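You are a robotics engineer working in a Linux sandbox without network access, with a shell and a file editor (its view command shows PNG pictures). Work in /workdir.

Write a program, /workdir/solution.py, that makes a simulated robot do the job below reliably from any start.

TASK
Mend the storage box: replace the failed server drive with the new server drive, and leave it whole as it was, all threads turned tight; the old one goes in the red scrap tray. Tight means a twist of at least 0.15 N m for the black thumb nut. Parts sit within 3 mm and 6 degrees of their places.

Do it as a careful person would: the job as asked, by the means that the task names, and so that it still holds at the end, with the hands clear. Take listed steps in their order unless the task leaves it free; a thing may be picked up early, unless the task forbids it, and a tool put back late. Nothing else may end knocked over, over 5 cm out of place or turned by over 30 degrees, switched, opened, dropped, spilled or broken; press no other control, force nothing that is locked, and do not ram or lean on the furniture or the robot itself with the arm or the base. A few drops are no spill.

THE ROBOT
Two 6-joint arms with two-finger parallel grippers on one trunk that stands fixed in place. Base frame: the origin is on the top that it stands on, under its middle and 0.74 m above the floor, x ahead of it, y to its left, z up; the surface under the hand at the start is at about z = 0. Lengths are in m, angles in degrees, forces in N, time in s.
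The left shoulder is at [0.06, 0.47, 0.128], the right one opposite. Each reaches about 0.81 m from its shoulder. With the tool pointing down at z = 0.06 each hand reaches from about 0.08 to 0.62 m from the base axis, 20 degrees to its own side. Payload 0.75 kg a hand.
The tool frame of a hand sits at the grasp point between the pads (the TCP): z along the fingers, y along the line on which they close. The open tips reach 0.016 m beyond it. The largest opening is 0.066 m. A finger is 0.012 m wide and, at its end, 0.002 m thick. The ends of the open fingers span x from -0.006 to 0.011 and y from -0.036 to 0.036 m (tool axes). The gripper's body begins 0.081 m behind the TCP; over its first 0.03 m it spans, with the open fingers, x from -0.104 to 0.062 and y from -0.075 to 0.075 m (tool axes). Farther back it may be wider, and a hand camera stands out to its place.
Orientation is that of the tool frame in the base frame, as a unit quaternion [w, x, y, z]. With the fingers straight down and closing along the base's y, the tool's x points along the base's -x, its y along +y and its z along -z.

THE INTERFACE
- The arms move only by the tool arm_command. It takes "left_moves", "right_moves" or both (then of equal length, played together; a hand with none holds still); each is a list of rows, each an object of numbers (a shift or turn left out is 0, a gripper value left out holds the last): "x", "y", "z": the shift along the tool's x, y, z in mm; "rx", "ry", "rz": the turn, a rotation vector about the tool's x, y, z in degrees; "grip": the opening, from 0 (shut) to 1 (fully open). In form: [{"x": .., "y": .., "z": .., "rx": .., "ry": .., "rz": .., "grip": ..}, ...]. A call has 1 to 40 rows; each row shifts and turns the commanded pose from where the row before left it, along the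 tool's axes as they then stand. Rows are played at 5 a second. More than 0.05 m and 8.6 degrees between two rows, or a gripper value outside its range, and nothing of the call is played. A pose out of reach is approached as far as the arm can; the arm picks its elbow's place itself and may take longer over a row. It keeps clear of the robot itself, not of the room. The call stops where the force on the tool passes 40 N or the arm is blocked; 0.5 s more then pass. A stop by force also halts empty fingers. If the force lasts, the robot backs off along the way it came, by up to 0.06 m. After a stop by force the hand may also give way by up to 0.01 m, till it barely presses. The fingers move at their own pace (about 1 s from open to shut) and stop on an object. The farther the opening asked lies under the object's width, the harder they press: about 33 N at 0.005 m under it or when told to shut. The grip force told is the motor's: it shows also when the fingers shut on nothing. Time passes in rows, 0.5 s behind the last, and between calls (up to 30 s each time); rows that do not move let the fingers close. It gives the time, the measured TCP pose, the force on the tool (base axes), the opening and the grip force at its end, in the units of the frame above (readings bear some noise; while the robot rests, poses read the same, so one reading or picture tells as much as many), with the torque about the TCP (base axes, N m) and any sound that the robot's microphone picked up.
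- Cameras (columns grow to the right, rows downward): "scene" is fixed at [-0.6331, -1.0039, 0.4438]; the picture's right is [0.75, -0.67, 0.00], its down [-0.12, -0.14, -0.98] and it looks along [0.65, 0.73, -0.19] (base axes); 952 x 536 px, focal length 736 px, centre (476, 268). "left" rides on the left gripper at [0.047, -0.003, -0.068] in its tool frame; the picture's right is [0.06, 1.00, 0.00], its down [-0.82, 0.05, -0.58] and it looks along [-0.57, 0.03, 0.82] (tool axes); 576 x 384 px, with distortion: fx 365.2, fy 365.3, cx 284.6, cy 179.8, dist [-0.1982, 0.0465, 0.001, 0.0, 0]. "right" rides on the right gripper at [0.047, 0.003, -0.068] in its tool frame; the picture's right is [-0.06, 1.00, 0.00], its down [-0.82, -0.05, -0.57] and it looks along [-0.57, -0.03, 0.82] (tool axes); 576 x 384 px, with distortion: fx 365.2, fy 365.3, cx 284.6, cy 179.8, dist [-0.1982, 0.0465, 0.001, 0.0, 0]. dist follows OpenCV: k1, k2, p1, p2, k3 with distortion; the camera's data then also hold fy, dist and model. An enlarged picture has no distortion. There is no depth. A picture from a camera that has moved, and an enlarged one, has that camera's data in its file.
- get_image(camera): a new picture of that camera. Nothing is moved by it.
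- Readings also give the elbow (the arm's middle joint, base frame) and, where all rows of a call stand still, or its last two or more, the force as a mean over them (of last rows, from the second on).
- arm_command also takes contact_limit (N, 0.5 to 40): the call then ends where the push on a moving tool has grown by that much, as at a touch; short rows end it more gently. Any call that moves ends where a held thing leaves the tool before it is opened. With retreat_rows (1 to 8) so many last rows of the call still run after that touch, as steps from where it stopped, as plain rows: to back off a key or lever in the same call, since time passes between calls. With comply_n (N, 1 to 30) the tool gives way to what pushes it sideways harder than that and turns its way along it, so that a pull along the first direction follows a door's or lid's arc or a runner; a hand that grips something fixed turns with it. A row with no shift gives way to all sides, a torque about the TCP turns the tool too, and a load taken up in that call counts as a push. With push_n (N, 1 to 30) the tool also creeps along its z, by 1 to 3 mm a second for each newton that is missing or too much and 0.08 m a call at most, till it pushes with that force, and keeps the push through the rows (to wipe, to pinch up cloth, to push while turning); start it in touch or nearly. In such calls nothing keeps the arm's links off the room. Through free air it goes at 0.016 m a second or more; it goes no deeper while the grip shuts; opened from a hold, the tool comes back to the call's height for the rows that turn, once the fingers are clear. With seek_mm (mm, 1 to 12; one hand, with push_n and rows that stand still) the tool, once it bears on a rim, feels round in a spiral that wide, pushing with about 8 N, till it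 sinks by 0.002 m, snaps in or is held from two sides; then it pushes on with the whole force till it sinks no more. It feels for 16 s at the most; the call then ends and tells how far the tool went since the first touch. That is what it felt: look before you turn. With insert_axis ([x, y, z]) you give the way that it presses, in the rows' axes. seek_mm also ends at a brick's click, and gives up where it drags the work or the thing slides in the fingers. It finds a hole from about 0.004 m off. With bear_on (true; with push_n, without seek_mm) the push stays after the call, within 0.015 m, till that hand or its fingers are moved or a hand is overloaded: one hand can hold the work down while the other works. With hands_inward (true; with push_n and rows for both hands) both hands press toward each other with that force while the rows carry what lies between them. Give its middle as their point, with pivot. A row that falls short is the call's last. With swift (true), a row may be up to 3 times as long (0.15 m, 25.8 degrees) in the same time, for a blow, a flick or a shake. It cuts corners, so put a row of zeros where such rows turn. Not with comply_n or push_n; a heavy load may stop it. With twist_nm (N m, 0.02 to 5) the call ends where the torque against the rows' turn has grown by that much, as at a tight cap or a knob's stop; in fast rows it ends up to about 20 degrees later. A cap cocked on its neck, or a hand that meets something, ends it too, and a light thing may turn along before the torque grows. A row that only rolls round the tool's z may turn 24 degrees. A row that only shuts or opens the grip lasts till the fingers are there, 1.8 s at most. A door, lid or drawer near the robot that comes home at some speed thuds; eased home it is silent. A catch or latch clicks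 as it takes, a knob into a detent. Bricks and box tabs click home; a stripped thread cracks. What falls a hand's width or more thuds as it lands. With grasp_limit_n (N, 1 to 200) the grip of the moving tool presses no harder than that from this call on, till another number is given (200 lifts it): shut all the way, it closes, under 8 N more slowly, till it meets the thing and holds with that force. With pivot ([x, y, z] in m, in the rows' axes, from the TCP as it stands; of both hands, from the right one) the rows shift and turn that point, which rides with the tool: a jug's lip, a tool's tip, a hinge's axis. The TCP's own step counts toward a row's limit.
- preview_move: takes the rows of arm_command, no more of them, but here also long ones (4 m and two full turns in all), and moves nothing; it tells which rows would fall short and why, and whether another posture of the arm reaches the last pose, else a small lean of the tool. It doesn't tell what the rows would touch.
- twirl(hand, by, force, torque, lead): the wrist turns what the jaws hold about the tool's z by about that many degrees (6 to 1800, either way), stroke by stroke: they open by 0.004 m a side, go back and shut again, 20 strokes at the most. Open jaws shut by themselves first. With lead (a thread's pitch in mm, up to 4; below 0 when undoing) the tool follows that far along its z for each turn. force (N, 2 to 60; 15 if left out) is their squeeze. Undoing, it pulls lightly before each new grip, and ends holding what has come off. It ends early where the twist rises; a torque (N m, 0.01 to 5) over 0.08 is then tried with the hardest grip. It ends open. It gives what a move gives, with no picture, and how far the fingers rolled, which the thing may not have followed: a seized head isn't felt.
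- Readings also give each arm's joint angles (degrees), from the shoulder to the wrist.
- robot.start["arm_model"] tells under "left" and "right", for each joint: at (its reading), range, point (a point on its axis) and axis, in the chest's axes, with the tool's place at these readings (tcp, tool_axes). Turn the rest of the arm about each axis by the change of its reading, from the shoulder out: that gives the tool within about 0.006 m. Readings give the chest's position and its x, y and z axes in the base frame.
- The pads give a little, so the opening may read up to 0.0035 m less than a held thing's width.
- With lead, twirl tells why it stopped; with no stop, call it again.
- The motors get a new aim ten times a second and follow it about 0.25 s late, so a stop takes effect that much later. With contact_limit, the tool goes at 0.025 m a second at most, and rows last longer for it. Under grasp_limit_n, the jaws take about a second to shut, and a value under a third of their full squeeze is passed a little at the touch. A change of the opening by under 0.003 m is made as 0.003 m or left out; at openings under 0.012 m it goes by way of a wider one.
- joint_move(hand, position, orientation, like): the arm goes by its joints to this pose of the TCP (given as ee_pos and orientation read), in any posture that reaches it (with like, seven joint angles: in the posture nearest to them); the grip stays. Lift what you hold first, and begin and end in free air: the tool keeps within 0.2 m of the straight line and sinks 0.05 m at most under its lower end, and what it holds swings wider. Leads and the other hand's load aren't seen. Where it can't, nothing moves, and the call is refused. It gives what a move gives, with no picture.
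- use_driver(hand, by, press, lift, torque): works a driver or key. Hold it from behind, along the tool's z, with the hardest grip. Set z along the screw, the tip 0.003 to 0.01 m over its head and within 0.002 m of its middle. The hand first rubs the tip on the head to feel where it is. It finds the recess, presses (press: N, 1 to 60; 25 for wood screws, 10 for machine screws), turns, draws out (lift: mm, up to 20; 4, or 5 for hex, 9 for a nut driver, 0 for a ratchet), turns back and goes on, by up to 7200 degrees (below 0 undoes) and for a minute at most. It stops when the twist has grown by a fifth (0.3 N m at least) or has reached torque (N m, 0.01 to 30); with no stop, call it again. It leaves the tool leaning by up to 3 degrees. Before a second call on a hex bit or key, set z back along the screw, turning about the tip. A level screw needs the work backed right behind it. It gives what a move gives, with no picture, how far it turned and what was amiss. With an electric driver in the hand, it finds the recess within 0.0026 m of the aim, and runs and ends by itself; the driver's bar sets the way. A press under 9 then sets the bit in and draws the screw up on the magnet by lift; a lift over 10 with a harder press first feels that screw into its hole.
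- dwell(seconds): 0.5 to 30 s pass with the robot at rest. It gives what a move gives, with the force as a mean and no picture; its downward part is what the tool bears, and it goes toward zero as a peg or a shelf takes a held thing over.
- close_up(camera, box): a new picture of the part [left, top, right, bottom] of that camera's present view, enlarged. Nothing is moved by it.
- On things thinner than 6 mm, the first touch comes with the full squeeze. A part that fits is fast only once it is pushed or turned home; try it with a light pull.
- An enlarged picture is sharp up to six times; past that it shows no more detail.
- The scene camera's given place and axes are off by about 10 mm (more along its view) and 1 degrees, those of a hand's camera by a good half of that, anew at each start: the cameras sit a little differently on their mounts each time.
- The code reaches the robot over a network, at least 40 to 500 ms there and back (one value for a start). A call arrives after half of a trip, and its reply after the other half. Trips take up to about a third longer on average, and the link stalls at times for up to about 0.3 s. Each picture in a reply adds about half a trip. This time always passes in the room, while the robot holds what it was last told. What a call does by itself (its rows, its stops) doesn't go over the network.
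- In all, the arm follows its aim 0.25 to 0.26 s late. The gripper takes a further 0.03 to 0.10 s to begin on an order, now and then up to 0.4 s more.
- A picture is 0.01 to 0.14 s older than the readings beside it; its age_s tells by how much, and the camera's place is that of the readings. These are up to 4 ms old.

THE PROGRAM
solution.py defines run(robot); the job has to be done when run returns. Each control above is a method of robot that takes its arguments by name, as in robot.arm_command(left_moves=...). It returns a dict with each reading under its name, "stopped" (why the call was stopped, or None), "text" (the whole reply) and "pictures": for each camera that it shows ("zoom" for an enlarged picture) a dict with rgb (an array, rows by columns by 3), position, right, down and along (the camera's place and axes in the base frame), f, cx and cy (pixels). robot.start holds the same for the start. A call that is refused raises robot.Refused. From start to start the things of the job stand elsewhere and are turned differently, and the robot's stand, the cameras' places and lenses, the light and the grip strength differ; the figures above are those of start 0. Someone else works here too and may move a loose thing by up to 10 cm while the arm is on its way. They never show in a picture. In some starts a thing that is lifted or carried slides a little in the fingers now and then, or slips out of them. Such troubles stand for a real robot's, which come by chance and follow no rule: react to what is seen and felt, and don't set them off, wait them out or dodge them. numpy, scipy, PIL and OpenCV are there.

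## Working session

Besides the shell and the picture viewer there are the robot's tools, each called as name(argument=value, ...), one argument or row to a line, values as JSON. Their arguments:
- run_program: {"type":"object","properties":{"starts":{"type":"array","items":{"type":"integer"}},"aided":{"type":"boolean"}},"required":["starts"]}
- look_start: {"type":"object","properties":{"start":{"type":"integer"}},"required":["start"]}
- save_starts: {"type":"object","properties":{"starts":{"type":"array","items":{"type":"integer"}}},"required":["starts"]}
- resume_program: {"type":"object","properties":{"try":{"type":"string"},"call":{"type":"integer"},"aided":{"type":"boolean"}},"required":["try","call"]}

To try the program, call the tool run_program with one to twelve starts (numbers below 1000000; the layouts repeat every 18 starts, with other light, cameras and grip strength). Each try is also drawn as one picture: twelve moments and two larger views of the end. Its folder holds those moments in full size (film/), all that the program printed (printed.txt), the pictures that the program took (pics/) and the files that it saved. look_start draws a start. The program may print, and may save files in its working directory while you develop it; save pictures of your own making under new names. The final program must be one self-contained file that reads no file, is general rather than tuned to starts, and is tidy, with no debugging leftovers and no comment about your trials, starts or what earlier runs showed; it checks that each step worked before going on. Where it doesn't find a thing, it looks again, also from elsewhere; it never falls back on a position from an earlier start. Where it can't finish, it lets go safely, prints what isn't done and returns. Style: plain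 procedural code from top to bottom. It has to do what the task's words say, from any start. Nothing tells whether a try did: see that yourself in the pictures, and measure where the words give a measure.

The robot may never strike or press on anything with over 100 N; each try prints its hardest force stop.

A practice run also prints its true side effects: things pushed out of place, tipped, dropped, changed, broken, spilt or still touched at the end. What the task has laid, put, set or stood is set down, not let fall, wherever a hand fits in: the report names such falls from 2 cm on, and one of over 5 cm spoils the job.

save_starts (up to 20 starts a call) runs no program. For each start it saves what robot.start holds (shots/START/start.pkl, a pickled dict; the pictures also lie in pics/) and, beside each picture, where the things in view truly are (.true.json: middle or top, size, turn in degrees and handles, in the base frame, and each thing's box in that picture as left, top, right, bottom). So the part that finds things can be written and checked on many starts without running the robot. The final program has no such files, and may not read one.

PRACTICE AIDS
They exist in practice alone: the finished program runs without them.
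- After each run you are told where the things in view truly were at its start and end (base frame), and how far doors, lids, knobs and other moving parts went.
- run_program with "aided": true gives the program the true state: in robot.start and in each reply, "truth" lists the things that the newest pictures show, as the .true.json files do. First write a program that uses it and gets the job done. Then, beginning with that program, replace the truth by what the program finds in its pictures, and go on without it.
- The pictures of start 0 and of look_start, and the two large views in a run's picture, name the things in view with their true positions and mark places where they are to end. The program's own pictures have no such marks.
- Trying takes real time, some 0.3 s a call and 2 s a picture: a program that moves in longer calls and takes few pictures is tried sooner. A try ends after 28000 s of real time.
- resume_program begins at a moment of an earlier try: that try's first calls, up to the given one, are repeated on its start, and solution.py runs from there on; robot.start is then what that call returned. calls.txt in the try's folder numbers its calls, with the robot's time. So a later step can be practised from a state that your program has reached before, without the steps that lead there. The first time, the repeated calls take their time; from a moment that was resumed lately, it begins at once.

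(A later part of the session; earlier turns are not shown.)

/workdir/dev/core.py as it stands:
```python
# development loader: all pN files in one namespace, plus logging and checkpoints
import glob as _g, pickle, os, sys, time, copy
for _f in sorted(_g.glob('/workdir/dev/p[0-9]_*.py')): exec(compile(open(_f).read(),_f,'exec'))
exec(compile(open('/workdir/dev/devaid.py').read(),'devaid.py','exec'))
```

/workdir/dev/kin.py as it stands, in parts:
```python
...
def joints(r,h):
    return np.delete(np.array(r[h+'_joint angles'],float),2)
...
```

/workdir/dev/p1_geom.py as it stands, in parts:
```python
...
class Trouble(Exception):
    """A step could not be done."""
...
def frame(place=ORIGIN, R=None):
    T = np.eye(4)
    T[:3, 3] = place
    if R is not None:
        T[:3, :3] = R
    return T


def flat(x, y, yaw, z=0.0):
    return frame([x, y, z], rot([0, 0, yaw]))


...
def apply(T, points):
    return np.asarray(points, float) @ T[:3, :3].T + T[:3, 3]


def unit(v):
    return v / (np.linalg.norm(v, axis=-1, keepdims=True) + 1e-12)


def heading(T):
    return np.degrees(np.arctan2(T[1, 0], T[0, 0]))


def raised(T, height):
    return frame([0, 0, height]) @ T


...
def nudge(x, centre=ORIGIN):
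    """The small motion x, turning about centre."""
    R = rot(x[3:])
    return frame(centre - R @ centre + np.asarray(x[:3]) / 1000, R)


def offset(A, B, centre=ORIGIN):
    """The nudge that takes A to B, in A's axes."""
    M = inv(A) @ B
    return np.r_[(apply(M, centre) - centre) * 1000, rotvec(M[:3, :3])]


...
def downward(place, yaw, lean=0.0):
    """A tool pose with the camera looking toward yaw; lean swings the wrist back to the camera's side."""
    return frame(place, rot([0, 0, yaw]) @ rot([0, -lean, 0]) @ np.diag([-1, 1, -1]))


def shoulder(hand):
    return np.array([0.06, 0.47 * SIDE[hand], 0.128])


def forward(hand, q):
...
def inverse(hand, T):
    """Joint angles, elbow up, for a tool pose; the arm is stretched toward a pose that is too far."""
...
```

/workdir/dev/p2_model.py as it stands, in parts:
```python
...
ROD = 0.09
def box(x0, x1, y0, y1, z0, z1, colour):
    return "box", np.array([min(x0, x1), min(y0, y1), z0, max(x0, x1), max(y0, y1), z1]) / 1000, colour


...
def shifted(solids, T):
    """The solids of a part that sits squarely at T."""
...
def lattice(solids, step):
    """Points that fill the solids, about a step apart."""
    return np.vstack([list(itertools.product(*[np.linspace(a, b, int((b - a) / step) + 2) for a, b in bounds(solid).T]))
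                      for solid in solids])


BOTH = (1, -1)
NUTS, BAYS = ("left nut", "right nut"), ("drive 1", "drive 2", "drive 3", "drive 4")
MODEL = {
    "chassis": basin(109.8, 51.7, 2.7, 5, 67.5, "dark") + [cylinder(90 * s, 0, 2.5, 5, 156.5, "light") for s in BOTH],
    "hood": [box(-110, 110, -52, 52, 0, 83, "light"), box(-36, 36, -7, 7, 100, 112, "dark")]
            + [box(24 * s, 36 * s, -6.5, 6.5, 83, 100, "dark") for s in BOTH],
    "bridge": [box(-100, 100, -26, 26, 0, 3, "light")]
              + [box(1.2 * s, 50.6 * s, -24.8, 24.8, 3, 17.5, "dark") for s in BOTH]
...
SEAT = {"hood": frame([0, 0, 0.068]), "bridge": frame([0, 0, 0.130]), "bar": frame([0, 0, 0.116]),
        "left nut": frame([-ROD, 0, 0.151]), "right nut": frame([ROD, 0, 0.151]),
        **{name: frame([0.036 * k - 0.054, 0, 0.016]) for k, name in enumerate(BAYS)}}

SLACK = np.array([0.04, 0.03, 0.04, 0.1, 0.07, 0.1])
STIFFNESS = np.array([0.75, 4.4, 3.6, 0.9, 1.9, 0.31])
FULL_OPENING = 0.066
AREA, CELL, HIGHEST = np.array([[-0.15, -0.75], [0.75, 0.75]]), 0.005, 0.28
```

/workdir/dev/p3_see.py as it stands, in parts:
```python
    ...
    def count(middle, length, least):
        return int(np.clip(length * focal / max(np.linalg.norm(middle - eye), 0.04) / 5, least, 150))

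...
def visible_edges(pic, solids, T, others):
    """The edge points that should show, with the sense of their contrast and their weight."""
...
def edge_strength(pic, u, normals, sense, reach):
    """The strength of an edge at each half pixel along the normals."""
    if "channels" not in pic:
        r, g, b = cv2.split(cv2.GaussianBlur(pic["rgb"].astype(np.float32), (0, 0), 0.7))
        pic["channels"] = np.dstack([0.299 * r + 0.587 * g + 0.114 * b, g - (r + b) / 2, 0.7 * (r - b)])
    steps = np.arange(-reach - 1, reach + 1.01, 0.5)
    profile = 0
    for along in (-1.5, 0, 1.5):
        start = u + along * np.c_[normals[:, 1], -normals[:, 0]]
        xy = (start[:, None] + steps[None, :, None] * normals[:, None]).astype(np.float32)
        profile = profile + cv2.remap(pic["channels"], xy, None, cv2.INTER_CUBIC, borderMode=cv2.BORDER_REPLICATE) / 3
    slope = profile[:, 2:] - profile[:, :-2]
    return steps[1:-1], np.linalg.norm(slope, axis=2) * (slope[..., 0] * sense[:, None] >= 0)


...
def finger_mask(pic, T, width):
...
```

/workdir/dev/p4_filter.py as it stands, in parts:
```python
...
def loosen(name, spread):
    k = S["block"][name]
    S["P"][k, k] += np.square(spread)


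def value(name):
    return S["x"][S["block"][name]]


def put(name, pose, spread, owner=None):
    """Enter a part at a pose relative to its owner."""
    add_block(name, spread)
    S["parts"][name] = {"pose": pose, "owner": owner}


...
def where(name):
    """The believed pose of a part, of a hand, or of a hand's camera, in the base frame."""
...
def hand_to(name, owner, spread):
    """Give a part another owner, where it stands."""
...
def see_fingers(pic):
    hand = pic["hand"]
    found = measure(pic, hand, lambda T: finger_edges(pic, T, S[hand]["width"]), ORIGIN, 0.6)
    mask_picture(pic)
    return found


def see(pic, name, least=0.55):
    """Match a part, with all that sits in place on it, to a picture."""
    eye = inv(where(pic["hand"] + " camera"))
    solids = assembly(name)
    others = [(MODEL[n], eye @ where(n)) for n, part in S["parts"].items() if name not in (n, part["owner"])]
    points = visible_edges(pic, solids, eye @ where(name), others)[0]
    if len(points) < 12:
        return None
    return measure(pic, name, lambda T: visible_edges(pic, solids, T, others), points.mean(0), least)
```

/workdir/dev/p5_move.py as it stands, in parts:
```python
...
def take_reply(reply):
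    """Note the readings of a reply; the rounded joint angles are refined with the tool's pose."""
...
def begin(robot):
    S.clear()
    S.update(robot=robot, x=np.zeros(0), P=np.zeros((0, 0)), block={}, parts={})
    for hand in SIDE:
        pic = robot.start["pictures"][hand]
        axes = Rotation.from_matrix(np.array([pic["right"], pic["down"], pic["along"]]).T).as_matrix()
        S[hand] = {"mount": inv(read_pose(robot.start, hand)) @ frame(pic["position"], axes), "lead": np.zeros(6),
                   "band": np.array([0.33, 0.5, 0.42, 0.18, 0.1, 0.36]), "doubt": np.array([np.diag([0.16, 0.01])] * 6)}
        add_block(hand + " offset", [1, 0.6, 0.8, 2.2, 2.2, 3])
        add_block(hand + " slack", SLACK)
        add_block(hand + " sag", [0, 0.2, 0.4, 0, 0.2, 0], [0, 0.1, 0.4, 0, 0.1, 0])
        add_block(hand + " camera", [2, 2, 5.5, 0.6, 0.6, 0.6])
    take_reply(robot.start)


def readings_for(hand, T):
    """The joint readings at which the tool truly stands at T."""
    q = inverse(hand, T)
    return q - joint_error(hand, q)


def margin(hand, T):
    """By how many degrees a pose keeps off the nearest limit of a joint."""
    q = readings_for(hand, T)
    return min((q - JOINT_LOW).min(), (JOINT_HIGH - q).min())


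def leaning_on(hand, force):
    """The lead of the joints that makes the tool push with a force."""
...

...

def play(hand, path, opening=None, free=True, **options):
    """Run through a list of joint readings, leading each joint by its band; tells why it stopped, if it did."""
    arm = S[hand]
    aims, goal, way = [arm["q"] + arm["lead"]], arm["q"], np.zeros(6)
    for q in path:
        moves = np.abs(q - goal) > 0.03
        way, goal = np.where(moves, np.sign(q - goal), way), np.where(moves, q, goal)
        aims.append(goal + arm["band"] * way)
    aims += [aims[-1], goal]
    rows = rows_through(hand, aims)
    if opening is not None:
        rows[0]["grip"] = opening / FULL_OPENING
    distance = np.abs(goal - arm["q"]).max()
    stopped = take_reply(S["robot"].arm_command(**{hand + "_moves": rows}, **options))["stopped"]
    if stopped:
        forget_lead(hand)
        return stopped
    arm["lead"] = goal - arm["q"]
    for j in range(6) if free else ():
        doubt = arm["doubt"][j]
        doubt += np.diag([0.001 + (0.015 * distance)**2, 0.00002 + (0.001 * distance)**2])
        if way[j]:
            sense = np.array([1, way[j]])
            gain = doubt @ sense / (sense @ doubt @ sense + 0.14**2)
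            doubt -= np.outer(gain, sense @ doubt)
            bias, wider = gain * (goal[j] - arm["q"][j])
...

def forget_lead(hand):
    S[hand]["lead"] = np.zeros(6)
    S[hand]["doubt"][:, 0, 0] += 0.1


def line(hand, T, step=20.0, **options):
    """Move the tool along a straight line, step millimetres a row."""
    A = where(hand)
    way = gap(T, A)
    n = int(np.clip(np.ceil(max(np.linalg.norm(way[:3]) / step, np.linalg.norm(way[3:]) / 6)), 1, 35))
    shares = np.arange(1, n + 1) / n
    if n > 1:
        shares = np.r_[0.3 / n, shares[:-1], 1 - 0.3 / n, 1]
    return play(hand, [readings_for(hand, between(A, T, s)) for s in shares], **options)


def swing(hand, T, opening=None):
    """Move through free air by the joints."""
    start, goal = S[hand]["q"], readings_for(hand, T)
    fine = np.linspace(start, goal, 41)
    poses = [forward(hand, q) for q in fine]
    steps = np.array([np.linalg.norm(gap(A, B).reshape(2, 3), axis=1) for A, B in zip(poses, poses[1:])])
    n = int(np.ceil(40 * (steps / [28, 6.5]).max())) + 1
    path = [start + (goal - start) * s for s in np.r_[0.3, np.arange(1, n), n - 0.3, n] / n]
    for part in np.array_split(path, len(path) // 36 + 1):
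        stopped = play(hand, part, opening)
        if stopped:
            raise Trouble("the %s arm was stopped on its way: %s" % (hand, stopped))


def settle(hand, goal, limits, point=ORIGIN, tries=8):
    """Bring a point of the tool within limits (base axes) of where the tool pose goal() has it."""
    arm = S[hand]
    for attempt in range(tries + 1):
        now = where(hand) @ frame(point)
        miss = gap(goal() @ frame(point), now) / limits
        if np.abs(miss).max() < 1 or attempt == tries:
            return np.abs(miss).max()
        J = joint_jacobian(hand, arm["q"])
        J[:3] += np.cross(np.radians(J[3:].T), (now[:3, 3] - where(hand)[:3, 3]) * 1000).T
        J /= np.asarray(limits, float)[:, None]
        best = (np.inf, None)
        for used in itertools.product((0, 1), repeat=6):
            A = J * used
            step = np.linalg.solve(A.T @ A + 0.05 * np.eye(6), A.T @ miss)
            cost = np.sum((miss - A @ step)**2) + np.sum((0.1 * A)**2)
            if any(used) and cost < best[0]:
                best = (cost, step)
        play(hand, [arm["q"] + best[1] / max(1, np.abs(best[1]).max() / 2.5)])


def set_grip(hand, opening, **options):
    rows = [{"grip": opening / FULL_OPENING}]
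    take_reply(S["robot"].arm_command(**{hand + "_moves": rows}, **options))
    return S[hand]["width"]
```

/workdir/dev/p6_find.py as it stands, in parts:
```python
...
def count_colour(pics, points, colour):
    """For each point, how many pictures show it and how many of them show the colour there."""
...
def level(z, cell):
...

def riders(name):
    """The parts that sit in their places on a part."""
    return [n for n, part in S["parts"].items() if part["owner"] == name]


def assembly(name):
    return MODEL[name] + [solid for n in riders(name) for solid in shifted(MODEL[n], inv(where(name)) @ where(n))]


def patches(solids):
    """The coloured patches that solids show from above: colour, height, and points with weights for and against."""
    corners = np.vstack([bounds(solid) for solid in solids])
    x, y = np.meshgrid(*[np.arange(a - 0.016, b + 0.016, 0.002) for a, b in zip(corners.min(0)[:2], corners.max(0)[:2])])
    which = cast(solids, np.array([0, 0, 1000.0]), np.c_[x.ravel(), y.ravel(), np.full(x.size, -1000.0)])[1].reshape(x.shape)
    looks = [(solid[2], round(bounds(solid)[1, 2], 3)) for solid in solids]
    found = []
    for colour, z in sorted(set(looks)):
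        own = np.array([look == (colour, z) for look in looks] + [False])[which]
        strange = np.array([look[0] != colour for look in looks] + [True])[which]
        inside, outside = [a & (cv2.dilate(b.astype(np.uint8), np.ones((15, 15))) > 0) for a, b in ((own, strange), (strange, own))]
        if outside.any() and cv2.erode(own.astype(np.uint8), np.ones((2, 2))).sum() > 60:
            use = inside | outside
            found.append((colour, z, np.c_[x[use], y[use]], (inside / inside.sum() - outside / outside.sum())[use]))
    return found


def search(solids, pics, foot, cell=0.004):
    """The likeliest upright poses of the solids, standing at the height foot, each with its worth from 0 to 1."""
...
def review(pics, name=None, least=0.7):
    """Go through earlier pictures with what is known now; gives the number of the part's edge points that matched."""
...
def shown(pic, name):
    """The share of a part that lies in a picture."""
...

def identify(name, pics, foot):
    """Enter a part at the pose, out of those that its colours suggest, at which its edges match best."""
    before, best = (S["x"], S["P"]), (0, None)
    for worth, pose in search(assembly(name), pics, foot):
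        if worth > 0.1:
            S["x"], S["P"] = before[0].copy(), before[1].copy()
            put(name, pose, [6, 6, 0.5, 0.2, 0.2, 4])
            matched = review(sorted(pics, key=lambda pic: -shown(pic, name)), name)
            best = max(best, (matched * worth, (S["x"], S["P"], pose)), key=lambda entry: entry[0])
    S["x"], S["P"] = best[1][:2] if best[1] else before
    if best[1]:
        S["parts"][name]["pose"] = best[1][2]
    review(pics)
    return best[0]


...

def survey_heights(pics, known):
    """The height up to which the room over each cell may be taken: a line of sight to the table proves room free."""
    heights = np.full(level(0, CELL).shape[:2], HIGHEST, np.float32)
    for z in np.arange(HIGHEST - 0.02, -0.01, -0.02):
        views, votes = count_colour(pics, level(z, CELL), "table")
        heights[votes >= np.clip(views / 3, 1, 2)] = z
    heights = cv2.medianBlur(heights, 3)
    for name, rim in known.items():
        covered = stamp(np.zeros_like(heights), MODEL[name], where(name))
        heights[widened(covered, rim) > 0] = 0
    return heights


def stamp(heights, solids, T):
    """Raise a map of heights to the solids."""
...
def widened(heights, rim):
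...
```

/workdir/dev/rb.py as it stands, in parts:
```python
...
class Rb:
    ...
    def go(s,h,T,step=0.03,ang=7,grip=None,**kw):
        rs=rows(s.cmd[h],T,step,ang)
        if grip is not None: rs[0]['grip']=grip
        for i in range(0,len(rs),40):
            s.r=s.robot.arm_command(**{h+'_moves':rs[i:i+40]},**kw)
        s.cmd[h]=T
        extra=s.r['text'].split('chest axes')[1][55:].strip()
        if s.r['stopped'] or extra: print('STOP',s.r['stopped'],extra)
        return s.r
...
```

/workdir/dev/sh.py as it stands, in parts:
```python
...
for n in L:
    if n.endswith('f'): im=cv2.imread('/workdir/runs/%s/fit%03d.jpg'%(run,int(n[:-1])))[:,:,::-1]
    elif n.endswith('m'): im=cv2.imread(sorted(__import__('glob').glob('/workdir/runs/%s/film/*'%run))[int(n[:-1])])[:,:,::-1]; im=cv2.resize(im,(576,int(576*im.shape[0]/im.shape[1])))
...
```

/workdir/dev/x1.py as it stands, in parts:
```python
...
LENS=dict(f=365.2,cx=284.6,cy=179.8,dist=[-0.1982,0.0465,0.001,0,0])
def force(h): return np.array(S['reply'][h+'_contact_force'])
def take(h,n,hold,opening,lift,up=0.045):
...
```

```bash
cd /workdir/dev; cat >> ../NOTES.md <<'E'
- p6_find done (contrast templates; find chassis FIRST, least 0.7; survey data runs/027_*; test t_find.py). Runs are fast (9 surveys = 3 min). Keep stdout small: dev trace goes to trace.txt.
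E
python3 - <<'E'
s=open('p2_model.py').read()
s=s.replace('''SLACK = np''','''GRIPPER = [box(-104, 62, -75, 75, -230, -81, "dark"), box(25, 80, -25, 25, -100, -55, "dark"),
           box(-25, 25, -75, 75, -81, -35, "dark"), box(-17, 15, -55, 55, -35, -5, "dark"), box(-6, 11, -38, 38, -5, 16, "dark")]
FOREARM_SHAPE = [box(-35, 35, -35, 35, -300, 30, "dark")]
GRIPPER_POINTS, FOREARM_POINTS = lattice(GRIPPER, 0.03), lattice(FOREARM_SHAPE, 0.04)

# How each part is taken: the grasp point's height over its foot, the tool's turns and leans, the opening
# before the grip, the width in it, and the lift that frees the part from the box.
GRIP = {
    "hood": dict(height=0.110, turns=(0, 180), leans=(0, 10, 20, 30, -10), opening=0.045, width=0.0155, lift=0.10),
    "bridge": dict(height=0.0195, turns=(0, 180), leans=(0, 10, -10), opening=0.066, width=0.051, lift=0.04),
    "bar": dict(height=0.0195, turns=(0, 180), leans=(0, 10, -10), opening=0.045, width=0.023, lift=0.055),
    **{name: dict(height=0.099, turns=(90, -90), leans=(0, 10, 20, -10), opening=0.024, width=0.0145, lift=0.11)
       for name in ("old drive", "new drive")},
    **{name: dict(height=0.0195, turns=range(0, 360, 30), leans=(0,), opening=0.04, width=0.022, lift=0.02) for name in NUTS},
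}
ON_RODS = {"bar": 0.039, "bridge": 0.027, "hood": 0.008}  # how far over its seat each would lie on the rods' tips
STROKE, PITCH = 300, 0.0008

SLACK = np''')
open('p2_model.py','w').write(s)

s=open('p4_filter.py').read()
old=s[s.index('def see(pic'):]
new='''def riders(name):
    """The parts that sit in their places on a part, or that a hand holds."""
    return [n for n, part in S["parts"].items() if part["owner"] == name]


def assembly(name):
    return MODEL[name] + [solid for n in riders(name) for solid in shifted(MODEL[n], inv(where(name)) @ where(n))]


def surroundings(hand, eye, name):
    """All that may hide a part from a hand's camera, or lie behind it."""
    others = [(MODEL[n], eye @ where(n)) for n, part in S["parts"].items() if name not in (n, part["owner"])]
    return others + [(GRIPPER, eye @ where(OTHER[hand]))]


def see(pic, name, least=0.65):
    """Match a part, with all that sits in place on it, to a picture."""
    eye = inv(where(pic["hand"] + " camera"))
    solids, others = assembly(name), surroundings(pic["hand"], eye, name)
    points = visible_edges(pic, solids, eye @ where(name), others)[0]
    if len(points) < 12:
        return None
    return measure(pic, name, lambda T: visible_edges(pic, solids, T, others), points.mean(0), least)
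'''
s=s.replace(old,new); open('p4_filter.py','w').write(s)

s=open('p6_find.py').read()
a=s.index('def riders('); b=s.index('def patches(')
s=s[:a]+s[b:]
a=s.index('def identify('); b=s.index('def survey_heights')
s=s[:a]+'''def identify(name, pics, feet):
    """Enter a loose part at the pose, out of those that its colours suggest, at which its edges match best."""
    if name not in S["parts"]:
        put(name, flat(9, 9, -90), FIXED)
    start = best = (40, S["x"], S["P"], S["parts"][name])
    last = where(name)
    taken = [where(n)[:3, 3] for n in S["parts"] if n != name and n.split()[0:2].count("drive") + (n in NUTS)]
    poses = sorted((found for foot in feet for found in search(assembly(name), pics, foot)), key=lambda found: -found[0])
    for worth, pose in poses[:5]:
        if worth < max(0.05, 0.5 * poses[0][0]) or any(np.linalg.norm(pose[:3, 3] - place) < 0.015 for place in taken):
            continue
        S["x"], S["P"] = start[1].copy(), start[2].copy()
        put(name, pose @ flat(0, 0, 180 * (pose[:3, 0] @ last[:3, 0] < 0)), [6, 6, 0.5, 0.2, 0.2, 4])
        matched = review(sorted(pics, key=lambda pic: -shown(pic, name)), name)
        if matched > best[0]:
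            best = (matched, S["x"], S["P"], S["parts"][name])
    S["x"], S["P"], S["parts"][name] = best[1:]
    review(pics)
    return best is not start


def dark_share(name, side, pics):
    """How much of one of a drive's broad faces looks dark; the label is bright, the back is dark."""
    face = [[0.008 * side, y, z] for y in np.linspace(-0.02, 0.02, 5) for z in np.linspace(0.06, 0.085, 5)]
    facing = [pic for pic in pics if side * unit(inv(pic["eye"] @ where(name))[:3, 3])[0] > 0.25]
    views, dark = count_colour(facing, apply(where(name), face), "dark")
    return (dark.sum() + 3) / (views.sum() + 5)


'''+s[b:]
open('p6_find.py','w').write(s)
s=open('p2_model.py').read()
s=s.replace("FULL_OPENING = 0.066","FULL_OPENING = 0.066\nFIXED, SEATED = np.zeros(6), np.array([0.4, 0.4, 0.2, 0.1, 0.1, 0.2])")
open('p2_model.py','w').write(s)

s=open('p5_move.py').read()
old=s[s.index("def swing("):s.index("def settle(")]
new='''def swing(hand, T, opening=None):
    """Move through free air by the joints."""
    start, goal = S[hand]["q"], readings_for(hand, T)
    poses = [forward(hand, q) for q in np.linspace(start, goal, 41)]
    steps = np.array([np.linalg.norm(gap(A, B).reshape(2, 3), axis=1) for A, B in zip(poses, poses[1:])])
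    n = int(np.ceil(40 * (steps / [28, 6.5]).max())) + 1
    path = [start + (goal - start) * s for s in np.r_[0.3, np.arange(1, n), n - 0.3, n] / n]
    for part in np.array_split(path, len(path) // 36 + 1):
        play(hand, part, opening)


'''
s=s.replace(old,new)
old=s[s.index("    distance = np.abs(goal - arm[\"q\"]).max()"):s.index("    arm[\"lead\"] = goal - arm[\"q\"]")]
new='''    distance = np.abs(goal - arm["q"]).max()
    if command(hand, rows, **options):
        return S["reply"]["stopped"]
'''
s=s.replace(old,new)
old=s[s.index("def forget_lead"):s.index("def line(")]
s=s.replace(old,'')
s=s.replace('''def play(hand''','''def command(hand, rows, **options):
    """Send rows to an arm; tells whether a touch that was waited for ended them."""
    stopped = take_reply(S["robot"].arm_command(**{hand + "_moves": rows}, **options))["stopped"]
    S["heard"] += S["reply"]["text"].partition("heard:")[2].partition("\\n")[0]
    for arm in (S["left"], S["right"]) if stopped else ():
        arm["lead"] = np.zeros(6)
        arm["doubt"][:, 0, 0] += 0.1
    for name in riders(hand):
        if abs(S[hand]["width"] - GRIP[name]["width"]) > 0.005:
            hand_to(name, None, [10, 10, 10, 5, 5, 5])
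            raise Trouble("the %s has slipped out of the fingers" % name)
    if stopped and "contact_limit" not in options:
        raise Trouble("the %s arm was stopped: %s" % (hand, stopped))
    return bool(stopped)


def play(hand''')
old=s[s.index("def set_grip"):]
new='''def set_grip(hand, opening):
    command(hand, [{"grip": opening / FULL_OPENING}])
    return S[hand]["width"]


def roll(hand, turn, pause=0):
    """Turn the tool about its own axis, clockwise seen from above; gives the twist that it then bears."""
    n = int(np.ceil(abs(turn) / 22))
    command(hand, [{"rz": turn / n}] * n + [{"rz": 0}] * pause)
    return S["reply"][hand + "_torque"][2]
'''
s=s.replace(old,new)
s=s.replace('block={}, parts={})','block={}, parts={}, heard="", seat=dict(SEAT))')
open('p5_move.py','w').write(s)
E
cat > p7_plan.py <<'E'


# ---------------------------------------------------------------- planning ways, views, grasps and free spots

def arm_frames(hand, q):
    """The poses of the tool and of the forearm's end."""
    T = forward(hand, q)
    return T, frame(T[:3, 3] - HAND * T[:3, 2], rot([0, 0, -SIDE[hand] * q[0]]) @ rot([0, q[1] + q[2], 0]))


def terrain(rim, without=(), arm=None):
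    """The heights of all that stands on the table, and of an arm that is in the way, widened by a rim."""
    heights = S["heights"]
    for name in S["parts"]:
        if name not in without:
            heights = stamp(heights, MODEL[name], where(name))
    if arm:
        for solids, T in zip((GRIPPER, FOREARM_SHAPE), arm_frames(arm, inverse(arm, where(arm)))):
            heights = stamp(heights, solids, T)
    return widened(heights, rim)


def under(heights, points):
    cells = np.clip(np.round((points[:, :2] - AREA[0]) / CELL).astype(int), 0, np.array(heights.shape[::-1]) - 1)
    return heights[cells[:, 1], cells[:, 0]]


def room(hand, q, heights, load=GRIPPER_POINTS):
    """By how much the forearm and the given points of the tool clear the heights."""
    tool, forearm = arm_frames(hand, q)
    points = np.vstack([apply(tool, load), apply(forearm, FOREARM_POINTS)])
    return (points[:, 2] - under(heights, points)).min()


def lifted(hand, T, height):
    """The pose raised toward a height, as far as the arm reaches."""
    rises = np.arange(height - T[2, 3], 0, -0.005)
    return next((raised(T, rise) for rise in rises if margin(hand, raised(T, rise)) > 0), T)


def route(hand, goal):
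    """Three poses, over the start, midway and over the goal, between which the arm can swing freely."""
    heights = terrain(0.02, riders(hand), OTHER[hand])
    load = np.vstack([GRIPPER_POINTS] + [apply(inv(where(hand)) @ where(n), lattice(MODEL[n], 0.025)) for n in riders(hand)])
    best = (0.0, None)
    for height in np.arange(0.13 + load[:, 2].max(), 0.42, 0.02):
        ends = [lifted(hand, T, height) for T in (where(hand), goal)]
        a, b = [inverse(hand, T) for T in ends]
        for shift in (0, -0.08, 0.08):
            middle = forward(hand, (a + b) / 2)
            middle[:3, 3] += shift * unit((middle[:3, 3] - shoulder(hand)) * [1, 1, 0])
            middle[2, 3] = max(middle[2, 3], height)
            m = np.clip(inverse(hand, middle), JOINT_LOW + 6, JOINT_HIGH - 6)
            free = min(room(hand, q, heights, load) for q in np.vstack([np.linspace(a, m, 14), np.linspace(m, b, 14)]))
            if free > best[0] + 0.002:
                best = (free, (ends[0], forward(hand, m), ends[1]))
            if free > 0.02:
                return best[1]
    if best[1] is None:
        raise Trouble("the %s arm has no free way" % hand)
    return best[1]


def travel(hand, goal, opening=None):
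    """Go up, over all that is in the way, and down to a pose in free air."""
    top, middle, over = route(hand, goal)
    if top[2, 3] - where(hand)[2, 3] > 0.003:
        line(hand, top)
    swing(hand, middle, opening)
    swing(hand, over)
    if over[2, 3] - goal[2, 3] > 0.003:
        line(hand, goal)
    if np.linalg.norm(gap(where(hand), goal)[:3]) > 20:
        raise Trouble("the %s arm falls short" % hand)


def upright(hand, place, turn):
    """The tool straight down at a place, with the wrist turned so far from its middle."""
    out = np.asarray(place) - shoulder(hand)
    return downward(place, np.degrees(np.arctan2(out[1], out[0])) + turn)


def park(hand):
    rest = upright(hand, [0.26, 0.46 * SIDE[hand], 0.32], 0)
    if np.linalg.norm(gap(where(hand), rest)[:3]) > 30:
        travel(hand, rest, FULL_OPENING)


def viewpoints(hand, target, distance, leans):
    """The poses in free air from which a hand's camera looks at a point."""
    heights, poses = terrain(0.04, arm=OTHER[hand]), []
    for yaw, lean, farther in itertools.product(range(0, 360, 20), leans, (0, 0.07)):
        T = downward(ORIGIN, yaw, lean)
        T[:3, 3] = target - apply(T @ S[hand]["mount"], np.array([0, -0.17, 1]) * (distance + farther))
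        if margin(hand, T) > 3 and room(hand, inverse(hand, T), heights) > 0.03 and T[2, 3] > 0.15:
            poses.append(T)
    return poses


def edges_from(hand, T, name):
    """How many edge points of a part the hand's camera would show from a tool pose."""
    eye = inv(T @ S[hand]["mount"])
    return visible_edges(S[hand]["lens"], assembly(name), eye @ where(name), surroundings(hand, eye, name))[3].sum()


def holds(name):
    """The ways to hold a part, as tool poses in its frame, each with its lean."""
    grip = GRIP[name]
    return [(downward([0, 0, grip["height"]], turn, lean), lean) for lean in grip["leans"] for turn in grip["turns"]]


def obstacles(name):
    """What the gripper has to clear at a part: where that stands on the table, and where it sits in the box."""
    maps = terrain(0.012, [name]), terrain(0.012, [name, "chassis"] + riders("chassis"))
    return [np.where(heights > 0, heights, -1) for heights in maps]


def ease(hand, name, pose, hold, maps, lift=0.04):
    """How easily a hand holds a part at a pose and lifts it from there, up to 15; at 0 it only just can."""
    T, in_box = pose @ hold, abs(pose[2, 3] - 0.002) > 0.01
    reach = min(margin(hand, T), margin(hand, raised(T, GRIP[name]["lift"] if in_box else lift)), 15)
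    return reach if reach < 0 else min(reach, 1000 * room(hand, inverse(hand, T), maps[int(in_box)]))


def choose_grasp(name, pose, goals=(), hands=SIDE):
    """The best hand and hold for taking a part from a pose to one of the goals, with that goal; None if there is none."""
    maps, best = obstacles(name), (-np.inf, None)
    for hand, (hold, lean) in itertools.product(hands, holds(name)):
        start = ease(hand, name, pose, hold, maps)
        for goal in (goals or [pose]) if start > 1 else ():
            least = min(start, ease(hand, name, goal, hold, maps))
            worth = least - 0.25 * abs(lean) - np.linalg.norm(pose[:3, 3] - shoulder(hand))
            if least > 1 and worth > best[0]:
                best = (worth, (hand, hold, goal))
    return best[1]


def free_spot(hand, name, hold, goals=()):
    """A pose on the bare table for a part; with goals, one from which the other hand can take it to one of them."""
    maps, outline_points = obstacles(name), lattice(MODEL[name], 0.02)
    space = cv2.distanceTransform((terrain(0, [name]) == 0).astype(np.uint8), cv2.DIST_L2, 5) * CELL
    places = level(0, 0.02).reshape(-1, 3)
    reach = np.linalg.norm(places[:, :2] - shoulder(hand)[:2], axis=1)
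    places = places[(reach > 0.26) & (reach < 0.56) & (places[:, 0] > 0.05)]
    places = places[np.argsort(np.linalg.norm(places - where("chassis")[:3, 3], axis=1))]
    for rim, least in ((0.05, 10), (0.035, 6), (0.02, 2)):
        for place, yaw in itertools.product(places[under(space, places) > rim], range(0, 360, 30)):
            pose = flat(*place[:2], yaw)
            if under(space, apply(pose, outline_points)).min() > rim and ease(hand, name, pose, hold, maps, 0.12) > least:
                if not goals or any(min(ease(OTHER[hand], name, pose, other, maps, 0.08), 
                                        max(ease(OTHER[hand], name, goal, other, maps) for goal in goals)) > least
                                    for other, _ in holds(name) if margin(OTHER[hand], pose @ other) > least):
                    return pose
    raise Trouble("there is no free spot for the " + name)
E
cat > p8_skills.py <<'E'


# ---------------------------------------------------------------- looking

def survey(shift=0.0):
    """Take pictures all over the table from high above it."""
    pics = []
    for hand in SIDE:
        for k, (x, y) in enumerate(((0.26 - shift, 0.46), (0.38, 0.22 + shift), (0.16 + shift, 0.1))):
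            for turn in (-135, -45, 45, 135)[::(-1)**k]:
                swing(hand, upright(hand, [x, y * SIDE[hand], 0.32], turn + 600 * shift), FULL_OPENING)
                pics.append(picture(hand))
        swing(hand, upright(hand, [0.26, 0.46 * SIDE[hand], 0.32], 0))
    return pics


def middle_of(name):
    """The middle of a part's upper half, and the distance from which it fits well into a picture."""
    corners = lattice(assembly(name), 1)
    low, high = corners.min(0), corners.max(0)
    return apply(where(name), low + (high - low) * [0.5, 0.5, 0.75]), 0.16 + 0.4 * (high - low)[:2].max()


def look_at(hand, name, earlier=()):
    """A picture of a part from where the hand sees most of it, and from another side than the earlier pictures."""
    if not riders(OTHER[hand]):
        park(OTHER[hand])
    target, distance = middle_of(name)
    sides = [unit(inv(pic["eye"])[:3, 3] - target) for pic in earlier if pic["hand"] == hand]

    def worth(T):
        side = unit((T @ S[hand]["mount"])[:3, 3] - target)
        return edges_from(hand, T, name) * min([0.8] + [np.linalg.norm(side - other) for other in sides])

    poses = viewpoints(hand, target, distance, (-15, 5, 25))
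    if not poses:
        return []
    travel(hand, max(poses, key=worth), FULL_OPENING)
    return [picture(hand)]


def nearer_hands(name):
    return sorted(SIDE, key=lambda hand: np.linalg.norm(where(name)[:3, 3] - shoulder(hand)))


def locate(name, hand=None):
    """Find a part where it was last seen, else round about there, else anywhere on the table."""
    hand = hand or nearer_hands(name)[0]
    seated = S["parts"][name]["owner"] == "chassis"
    name = "chassis" if seated else name
    loosen(name, [3, 3, 0.2, 0.1, 0.1, 2])
    pics = []
    for looker in (hand, hand, OTHER[hand]):
        new = look_at(looker, name, pics)
        pics += new
        if new and (see(new[0], name, 0.72) or len(pics) > 1 and identify(name, pics, (0,))):
            return
    for looker in SIDE:
        park(looker)
    if not identify(name, pics + survey(), (0,)):
        raise Trouble("the %s can't be found" % name)


def watch(hand, name):
    """Bring the other hand to where it sees both the box and the part that is held over it, from the side."""
    other, target = OTHER[hand], apply(where("chassis"), [0, 0, 0.14])

    def worth(T):
        across = abs(unit((T @ S[other]["mount"])[:3, 3] - target) @ where("chassis")[:3, 1])
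        return edges_from(other, T, name) * edges_from(other, T, "chassis")**0.5 * (0.3 + across)

    poses = viewpoints(other, target, 0.27, (10, 25, 40, 55))
    if poses:
        travel(other, max(poses, key=worth), FULL_OPENING)
    return [hand] + [other] * bool(poses)


def check_hold(name, hands):
    """Measure anew how a part sits in the fingers; the cameras of these hands look at it, and at the box if it is near."""
    hand = S["parts"][name]["owner"]
    pics = [picture(looker) for looker in hands]
    near = np.linalg.norm(where(name)[:2, 3] - where("chassis")[:2, 3]) < 0.12
    for slip in (0.7, 4):
        before = S["P"].copy()
        give(name, hand, slip)
        if any([see(pic, name, 0.6) for pic in pics]):
            break
        S["P"] = before
    loosen("chassis", [0.4, 0.4, 0, 0, 0, 0.15])
    for pic in pics if near else ():
        see(pic, "chassis", 0.6)


def give(name, hand, slip):
    """Allow for a held part having slid in the plane of the pads, and turned about the line between them."""
    k, T = S["block"][name], S["parts"][name]["pose"]
    ways = np.array([offset(T, nudge(e) @ T) for e in np.diag([1, 0.1, 1, 0.15, 1.5, 0.15]) * 0.01]) * 100 * slip
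    S["P"][np.ix_(k, k)] += ways.T @ ways


# ---------------------------------------------------------------- taking and setting down

def carrying(name, pose):
    """The tool pose that puts a held part at a pose."""
    return pose @ inv(S["parts"][name]["pose"] @ nudge(value(name)))


def reach_for(hand, name, hold):
    """Bring the open fingers round a part, looking on the way."""
    def grasp(height=0.0):
        return raised(where(name) @ hold, height)

    park(OTHER[hand])
    seated = S["parts"][name]["owner"] == "chassis"
    travel(hand, lifted(hand, grasp(), grasp()[2, 3] + 0.05), GRIP[name]["opening"])
    for height in (0.022, 0):
        pic = picture(hand)
        loosen("chassis" if seated else name, [1, 1, 0, 0, 0, 0.5])
        if not any([seated and see(pic, "chassis"), see(pic, name)]):
            raise Trouble("the %s isn't where it was" % name)
        line(hand, grasp(height), 8)
        settle(hand, lambda: grasp(height), [1, 1, 2 if height else 1, 0.7, 0.7, 1], tries=5)
    see(picture(hand), name)


def close_on(hand, name):
    width = set_grip(hand, 0)
    if abs(width - GRIP[name]["width"]) > 0.004:
        set_grip(hand, GRIP[name]["opening"])
        raise Trouble("the fingers didn't close on the " + name)


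def pick(hand, name, hold):
    """Take a part and lift it clear of where it was."""
    seated = S["parts"][name]["owner"] == "chassis"
    reach_for(hand, name, hold)
    close_on(hand, name)
    hand_to(name, hand, [0.4, 0.4, 0.4, 0.4, 0.4, 0.4])
    start, lift = where(hand), GRIP[name]["lift"] if seated else 0.04
    for height in (0.015, lift):
        line(hand, raised(start, height), 5)
        if S["reply"][hand + "_contact_force"][2] < -20:
            raise Trouble("the %s doesn't come free" % name)
    check_hold(name, [hand])


def let_go(hand, name, owner=None):
    """Open the fingers and draw them straight up off a part."""
    hand_to(name, owner, [0.7, 0.7, 1, 0.5, 0.5, 0.5])
    set_grip(hand, GRIP[name]["opening"])
    line(hand, lifted(hand, where(hand), where(hand)[2, 3] + 0.045), 8)


def set_down(hand, name, pose):
    travel(hand, carrying(name, raised(pose, 0.04)))
    check_hold(name, [hand])
    line(hand, carrying(name, raised(pose, 0.008)), 8)
    settle(hand, lambda: carrying(name, raised(pose, 0.008)), [3, 3, 1.5, 0.8, 0.8, 3], tries=4)
    line(hand, carrying(name, raised(pose, -0.0015)), 3, free=False, contact_limit=12)
    let_go(hand, name)
    put(name, flat(*where(name)[:2, 3], heading(where(name)), pose[2, 3]), [1.5, 1.5, 0.5, 0.2, 0.2, 1])
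    see(picture(hand), name)


def lay_aside(hand, name, goals=()):
    set_down(hand, name, free_spot(hand, name, inv(where(name)) @ where(hand), goals))


def fetch(name, goals):
    """Take a part with a hand that reaches one of the goals(), if need be by way of the table; gives hand and goal."""
    for _ in range(2):
        choice = choose_grasp(name, where(name), goals())
        locate(name, choice and choice[0])
        choice = choose_grasp(name, where(name), goals())
        if choice:
            pick(choice[0], name, choice[1])
            return choice[0], choice[2]
        choice = choose_grasp(name, where(name))
        if not choice:
            break
        pick(choice[0], name, choice[1])
        lay_aside(choice[0], name, goals())
    raise Trouble("the %s is out of reach" % name)


def seat_of(name, height=0.0):
    return where("chassis") @ raised(S["seat"][name], height)


def off_seat(name):
    """How far a part lies from its seat."""
    return offset(seat_of(name), where(name))


def feel_about(hand, T, force, width):
    """Lean on what lies under the tool pose T and rub to and fro, so that a hole finds its rod."""
    out = unit((T[:3, 3] - shoulder(hand)) * [1, 1, 0])
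    side, lean = np.cross([0, 0, 1], out), leaning_on(hand, [0, 0, -force])
    path = [readings_for(hand, T), readings_for(hand, T) + lean]
    for k in range(1, 33):
        shift = min(1, k / 8) * np.sin(k * np.pi / 2) * out + np.interp(k, [0, 8, 24, 32], [0, 1, -1, 0]) * side
        path.append(readings_for(hand, frame(width * shift) @ T) + lean)
    play(hand, path, free=False)


# ---------------------------------------------------------------- the steps of the job

def take_off(name):
    """Lift the hood, the fan bridge or the clamp bar off the rods and lay it on the table."""
    hand, _ = fetch(name, tuple)
    lay_aside(hand, name)


def put_on(name):
    """Thread the clamp bar, the fan bridge or the hood onto the rods and let it down to its seat."""
    hand, _ = fetch(name, lambda: [seat_of(name)])
    tips, holes = ON_RODS[name], [[s * ROD, 0, 0.155 - S["seat"][name][2, 3] - ON_RODS[name]] for s in BOTH]

    def over(height):
        return carrying(name, seat_of(name, height))

    def sunk():
        return 0.155 - apply(inv(where("chassis")) @ where(name), holes)[:, 2].max()

    travel(hand, over(GRIP[name]["lift"]))
    lookers = watch(hand, name)
    check_hold(name, lookers)
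    settle(hand, lambda: over(GRIP[name]["lift"]), [2, 2, 5, 1, 1, 0.7], tries=4)
    for attempt in range(6):
        line(hand, over(tips + 0.005), 6, free=False)
        check_hold(name, lookers)
        settle(hand, lambda: over(tips + 0.003), [0.8, 0.8, 1.5, 0.6, 0.4, 0.3], tries=6)
        feel_about(hand, over(tips), 2.5 + 0.3 * attempt, 0.002 + 0.0004 * attempt)
        line(hand, over(tips - 0.003), 2, free=False)
        check_hold(name, lookers)
        if sunk() > 0.0015:
            break
    else:
        line(hand, over(GRIP[name]["lift"]), 6, free=False)
        park(OTHER[hand])
        raise Trouble("the %s doesn't go onto the rods" % name)
    line(hand, over(-0.001), 3, free=False, contact_limit=12)
    let_go(hand, name, "chassis")
    confirm_seat(name, lookers)


def confirm_seat(name, lookers):
    """Check that a part has come home, and from then on take it to sit squarely there."""
    loosen(name, [1, 1, 2, 1, 1, 0.5])
    loosen("chassis", [1, 1, 0, 0, 0, 0.4])
    for pic in [picture(looker) for looker in lookers]:
        see(pic, "chassis")
        see(pic, name)
    miss = off_seat(name)
    if np.linalg.norm(miss[:3]) > 2.5 or np.abs(miss[3:]).max() > 2:
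        raise Trouble("the %s isn't in its place" % name)
    put(name, S["seat"][name], SEATED, "chassis")


def grip_nut(hand, name, turn):
    """Turn the open fingers back round a nut, till the wrist stands at turn, and shut them on it."""
    def grasp():
        return upright(hand, apply(where(name), [0, 0, GRIP[name]["height"]]), turn)

    set_grip(hand, 0.036)
    roll(hand, S[hand]["q"][5] * SIDE[hand] - readings_for(hand, grasp())[5] * SIDE[hand])
    settle(hand, grasp, [0.8, 0.8, 1, 0.6, 0.6, 6], tries=5)
    close_on(hand, name)


def turn_nut(hand, name, turn, pause=0):
    twist = roll(hand, turn, pause)
    part = S["parts"][name]
    part["pose"] = raised(part["pose"], -PITCH * turn / 360)
    part["pose"][2, 3] = np.clip(part["pose"][2, 3], 0.151, 0.156)
    if abs(S[hand]["width"] - GRIP[name]["width"]) > 0.004:
        raise Trouble("the fingers have come off the " + name)
    return twist


def comes_off(hand):
    """Pull lightly at a nut; one that its thread still holds is left as it was."""
    start, q = where(hand), S[hand]["q"]
    goal = readings_for(hand, raised(start, 0.002)) + leaning_on(hand, [0, 0, 2])
    play(hand, [goal], free=False)
    if gap(where(hand), start)[2] > 0.6 * gap(forward(hand, goal), forward(hand, q))[2]:
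        return True
    play(hand, [q], free=False)
    return False


def unscrew(name):
    """Undo a thumb nut and lay it on the table."""
    choice = choose_grasp(name, where(name))
    if not choice:
        raise Trouble("the %s is out of reach" % name)
    hand = choice[0]
    locate(name, hand)
    reach_for(hand, name, inv(where(name)) @ upright(hand, apply(where(name), [0, 0, GRIP[name]["height"]]), -STROKE / 2))
    for stroke in range(16):
        grip_nut(hand, name, -STROKE / 2)
        turn_nut(hand, name, -STROKE)
        if S["parts"][name]["pose"][2, 3] > 0.1545 and comes_off(hand):
            break
    else:
        raise Trouble("the %s doesn't come off" % name)
    put(name, inv(raised(downward(ORIGIN, 0), GRIP[name]["height"])), [1, 0.3, 1, 0.5, 0.5, 0], hand)
    line(hand, raised(where(hand), GRIP[name]["lift"]), 5)
    lay_aside(hand, name)


def start_nut(name):
    """Set a thumb nut on its rod and turn it till the thread holds it; gives the hand that is still on it."""
    hand, _ = fetch(name, lambda: [seat_of(name) @ flat(0, 0, yaw) for yaw in range(0, 360, 60)])

    def over(height):
        T = upright(hand, seat_of(name, 0.006 + height)[:3, 3], STROKE / 2)
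        return frame(-T[:3, :3] @ (inv(where(hand)) @ where(name))[:3, 3]) @ T

    travel(hand, over(0.02))
    for attempt in range(5):
        check_hold(name, [hand])
        line(hand, over(0.004), 5)
        settle(hand, lambda: over(0.003), [0.6, 0.6, 1.5, 0.6, 0.6, 6], tries=6)
        feel_about(hand, over(-0.0005), 3, 0.001 + 0.0006 * attempt)
        roll(hand, STROKE)
        if not comes_off(hand):
            put(name, raised(S["seat"][name], 0.0045), SEATED, "chassis")
            return hand
        line(hand, raised(where(hand), 0.012), 5)
        swing(hand, over(0.015))
    raise Trouble("the %s doesn't take the thread" % name)


def screw_on(name):
    """Put a thumb nut on its rod and turn it till it is tight."""
    hand = start_nut(name)
    running = []
    for stroke in range(12):
        grip_nut(hand, name, STROKE / 2)
        turned, over_running = 0, 0
        while turned < STROKE:
            step = 100 if S["parts"][name]["pose"][2, 3] > 0.1522 else 30 if over_running < 0.06 else 10
            step = min(step, STROKE - turned)
            twist, turned = turn_nut(hand, name, step, 2), turned + step
            running += [twist] * (len(running) < 9)
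            over_running = twist - np.median(running)
            trace('twist %s %d %d %.2f %.2f w %.4f' % (name, stroke, turned, twist, over_running, S[hand]["width"]))
            if over_running > 0.22:
                set_grip(hand, GRIP[name]["opening"])
                line(hand, raised(where(hand), 0.04), 8)
                return confirm_seat(name, [hand])
    raise Trouble("the %s doesn't get tight" % name)


def find_failed_drive():
    """Tell the bay of the drive with the red stripe, and which way the drives' labels face."""
    pics, stripe = [], [[0, y, 0.1] for y in np.linspace(-0.025, 0.025, 9)]
    for hand in nearer_hands("chassis") * 3:
        for pic in look_at(hand, "chassis", pics):
            see(pic, "chassis")
            pics.append(dict(pic, eye=inv(where(hand + " camera"))))
        red = [count_colour(pics, apply(where(bay), stripe), "red")[1].sum() for bay in BAYS]
        label = dark_share(BAYS[0], -1, pics) - dark_share(BAYS[-1], 1, pics)
        trace('red', red, 'label', label)
        if sorted(red)[-1] > 6 + 2 * sorted(red)[-2] and abs(label) > 0.25:
            break
    else:
        raise Trouble("the failed drive can't be told from the others")
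    for bay in BAYS:
        S["seat"][bay] = SEAT[bay] @ flat(0, 0, 180 * (label < 0))
        put(bay, S["seat"][bay], SEATED, "chassis")
    bay = BAYS[int(np.argmax(red))]
    del S["parts"][bay]
    S["seat"]["old drive"] = S["seat"]["new drive"] = S["seat"][bay]
    put("old drive", S["seat"][bay], SEATED, "chassis")


def scrap_old_drive():
    """Pull the failed drive and stand it in the tray."""
    def spots():
        return [where("tray") @ flat(x, y, yaw, 0.004)
                for x, y in ((0, 0), (-0.02, -0.035), (-0.02, 0.035), (0.02, -0.035), (0.02, 0.035)) for yaw in range(0, 360, 45)]

    locate("tray")
    hand, spot = fetch("old drive", spots)
    spot = inv(where("tray")) @ spot
    travel(hand, carrying("old drive", where("tray") @ raised(spot, 0.05)))
    if not see(picture(hand), "tray", 0.6):
        raise Trouble("the tray isn't where it was")
    set_down(hand, "old drive", where("tray") @ spot)


def fit_new_drive():
    """Slide the new drive into the empty bay and press it home."""
    name = "new drive"
    hand, _ = fetch(name, lambda: [seat_of(name)])

    def over(height):
        return carrying(name, seat_of(name, height))

    travel(hand, over(GRIP[name]["lift"]))
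    lookers = watch(hand, name)
    for height in (GRIP[name]["lift"], 0.065):
        line(hand, over(height), 8)
        check_hold(name, lookers)
        settle(hand, lambda: over(height), [1, 1, 4, 0.7, 0.7, 1], [0, 0, 0.1], tries=5)
    S["heard"] = ""
    line(hand, over(0.002), 5, free=False, contact_limit=12)
    for force in (12, 18, 24, 30):
        play(hand, [readings_for(hand, over(0)) + leaning_on(hand, [0, 0, -force])] * 3, free=False)
        trace('push', force, off_seat(name), S["reply"][hand + "_contact_force"], S["heard"])
        if S["heard"]:
            break
    line(hand, over(0), free=False)
    let_go(hand, name, "chassis")
    confirm_seat(name, lookers)
E
cat > p9_job.py <<'E'


def get_ready():
    """Raise the hands, and learn how each camera sees its own fingers."""
    for hand in SIDE:
        line(hand, raised(where(hand), max(0.32 - where(hand)[2, 3], 0.005)))
        swing(hand, upright(hand, [0.26, 0.46 * SIDE[hand], 0.32], 0))
        for opening in (0.03, FULL_OPENING):
            set_grip(hand, opening)
            pic = picture(hand)
            see_fingers(pic)
        if pic["rgb"].mean((0, 1)).max() < 15:
            raise Trouble("the %s camera shows nothing" % hand)
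        S[hand]["lens"] = dict(pic, hidden=finger_mask(pic, pic["eye"] @ where(hand), FULL_OPENING))
        S[hand]["black"] = np.median(pic["rgb"][S[hand]["lens"]["hidden"] > 0], 0).astype(np.float32)


def find_things():
    """Find the box, the tray and the new drive, and map what else stands on the table."""
    put("chassis", flat(9, 9, -90), FIXED)
    for name in ("hood",) + NUTS:
        put(name, SEAT[name], SEATED, "chassis")
    pics, missing = [], {"chassis": 0, "tray": 0, "new drive": 0.004}
    for shift in (0, 0.04, -0.04):
        pics += survey(shift)
        missing = {name: foot for name, foot in missing.items() if not identify(name, pics, (foot,))}
        if not missing:
            break
    else:
        raise Trouble("can't find: " + ", ".join(missing))
    put("holder", raised(where("new drive"), -0.004), FIXED)
    S["heights"] = survey_heights(pics, {"chassis": 0.04, "tray": 0.02, "holder": 0.03})
    for hand in nearer_hands("new drive") * 2:
        label = dark_share("new drive", -1, pics) - dark_share("new drive", 1, pics)
        if abs(label) > 0.25:
            break
        pics += look_at(hand, "new drive", pics)
    put("new drive", where("new drive") @ flat(0, 0, 180 * (label < 0)), [3, 3, 0.5, 0.5, 0.5, 2])
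    close = []
    for hand in ["left"] * 3 + ["right"] * 3:
        for pic in look_at(hand, "chassis", close):
            see(pic, "chassis", 0.7)
            close.append(pic)


def uncover(*names):
    for name in names:
        put(name, SEAT[name], SEATED, "chassis")


def free_hands():
    """Set down whatever a hand still holds, and draw both hands back."""
    for hand in sorted(SIDE, key=lambda hand: len(riders(hand))):
        for name in riders(hand):
            lay_aside(hand, name)
        set_grip(hand, max(S[hand]["width"], 0.03))
        park(hand)


STEPS = [("getting ready", get_ready), ("finding the things", find_things),
         ("undoing the left nut", unscrew, "left nut"), ("undoing the right nut", unscrew, "right nut"),
         ("taking off the hood", take_off, "hood"), ("", uncover, "bridge", "bar", *BAYS),
         ("taking off the fan bridge", take_off, "bridge"), ("taking off the clamp bar", take_off, "bar"),
         ("finding the failed drive", find_failed_drive), ("scrapping the failed drive", scrap_old_drive),
         ("fitting the new drive", fit_new_drive), ("putting on the clamp bar", put_on, "bar"),
         ("putting on the fan bridge", put_on, "bridge"), ("putting on the hood", put_on, "hood"),
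         ("tightening the left nut", screw_on, "left nut"), ("tightening the right nut", screw_on, "right nut"),
         ("drawing back the hands", free_hands)]
E
cat > devaid.py <<'E'
np.set_printoptions(precision=1,suppress=True,linewidth=200)
import traceback
DEV=dict(n=0,calls=0,truth={},base='',time=0,depth=0,live=False)
def trace(*a):
    if DEV['live']:
        with open('trace.txt','a') as f: print(' '*DEV['depth']+'',*a,file=f)
    else: print(*a)
class Spy:
    def __init__(s,r): s.r=r; s.start=r.start; s.Refused=r.Refused; note_truth(r.start); DEV['live']=True
    def __getattr__(s,k):
        f=getattr(s.r,k)
        def g(**kw):
            r=f(**kw); DEV['calls']+=1; note_truth(r)
            if 'time' in r:
                DEV['time']=r['time']
                extra=r['text'].split('chest axes')[1].split('\n',1)[1:]
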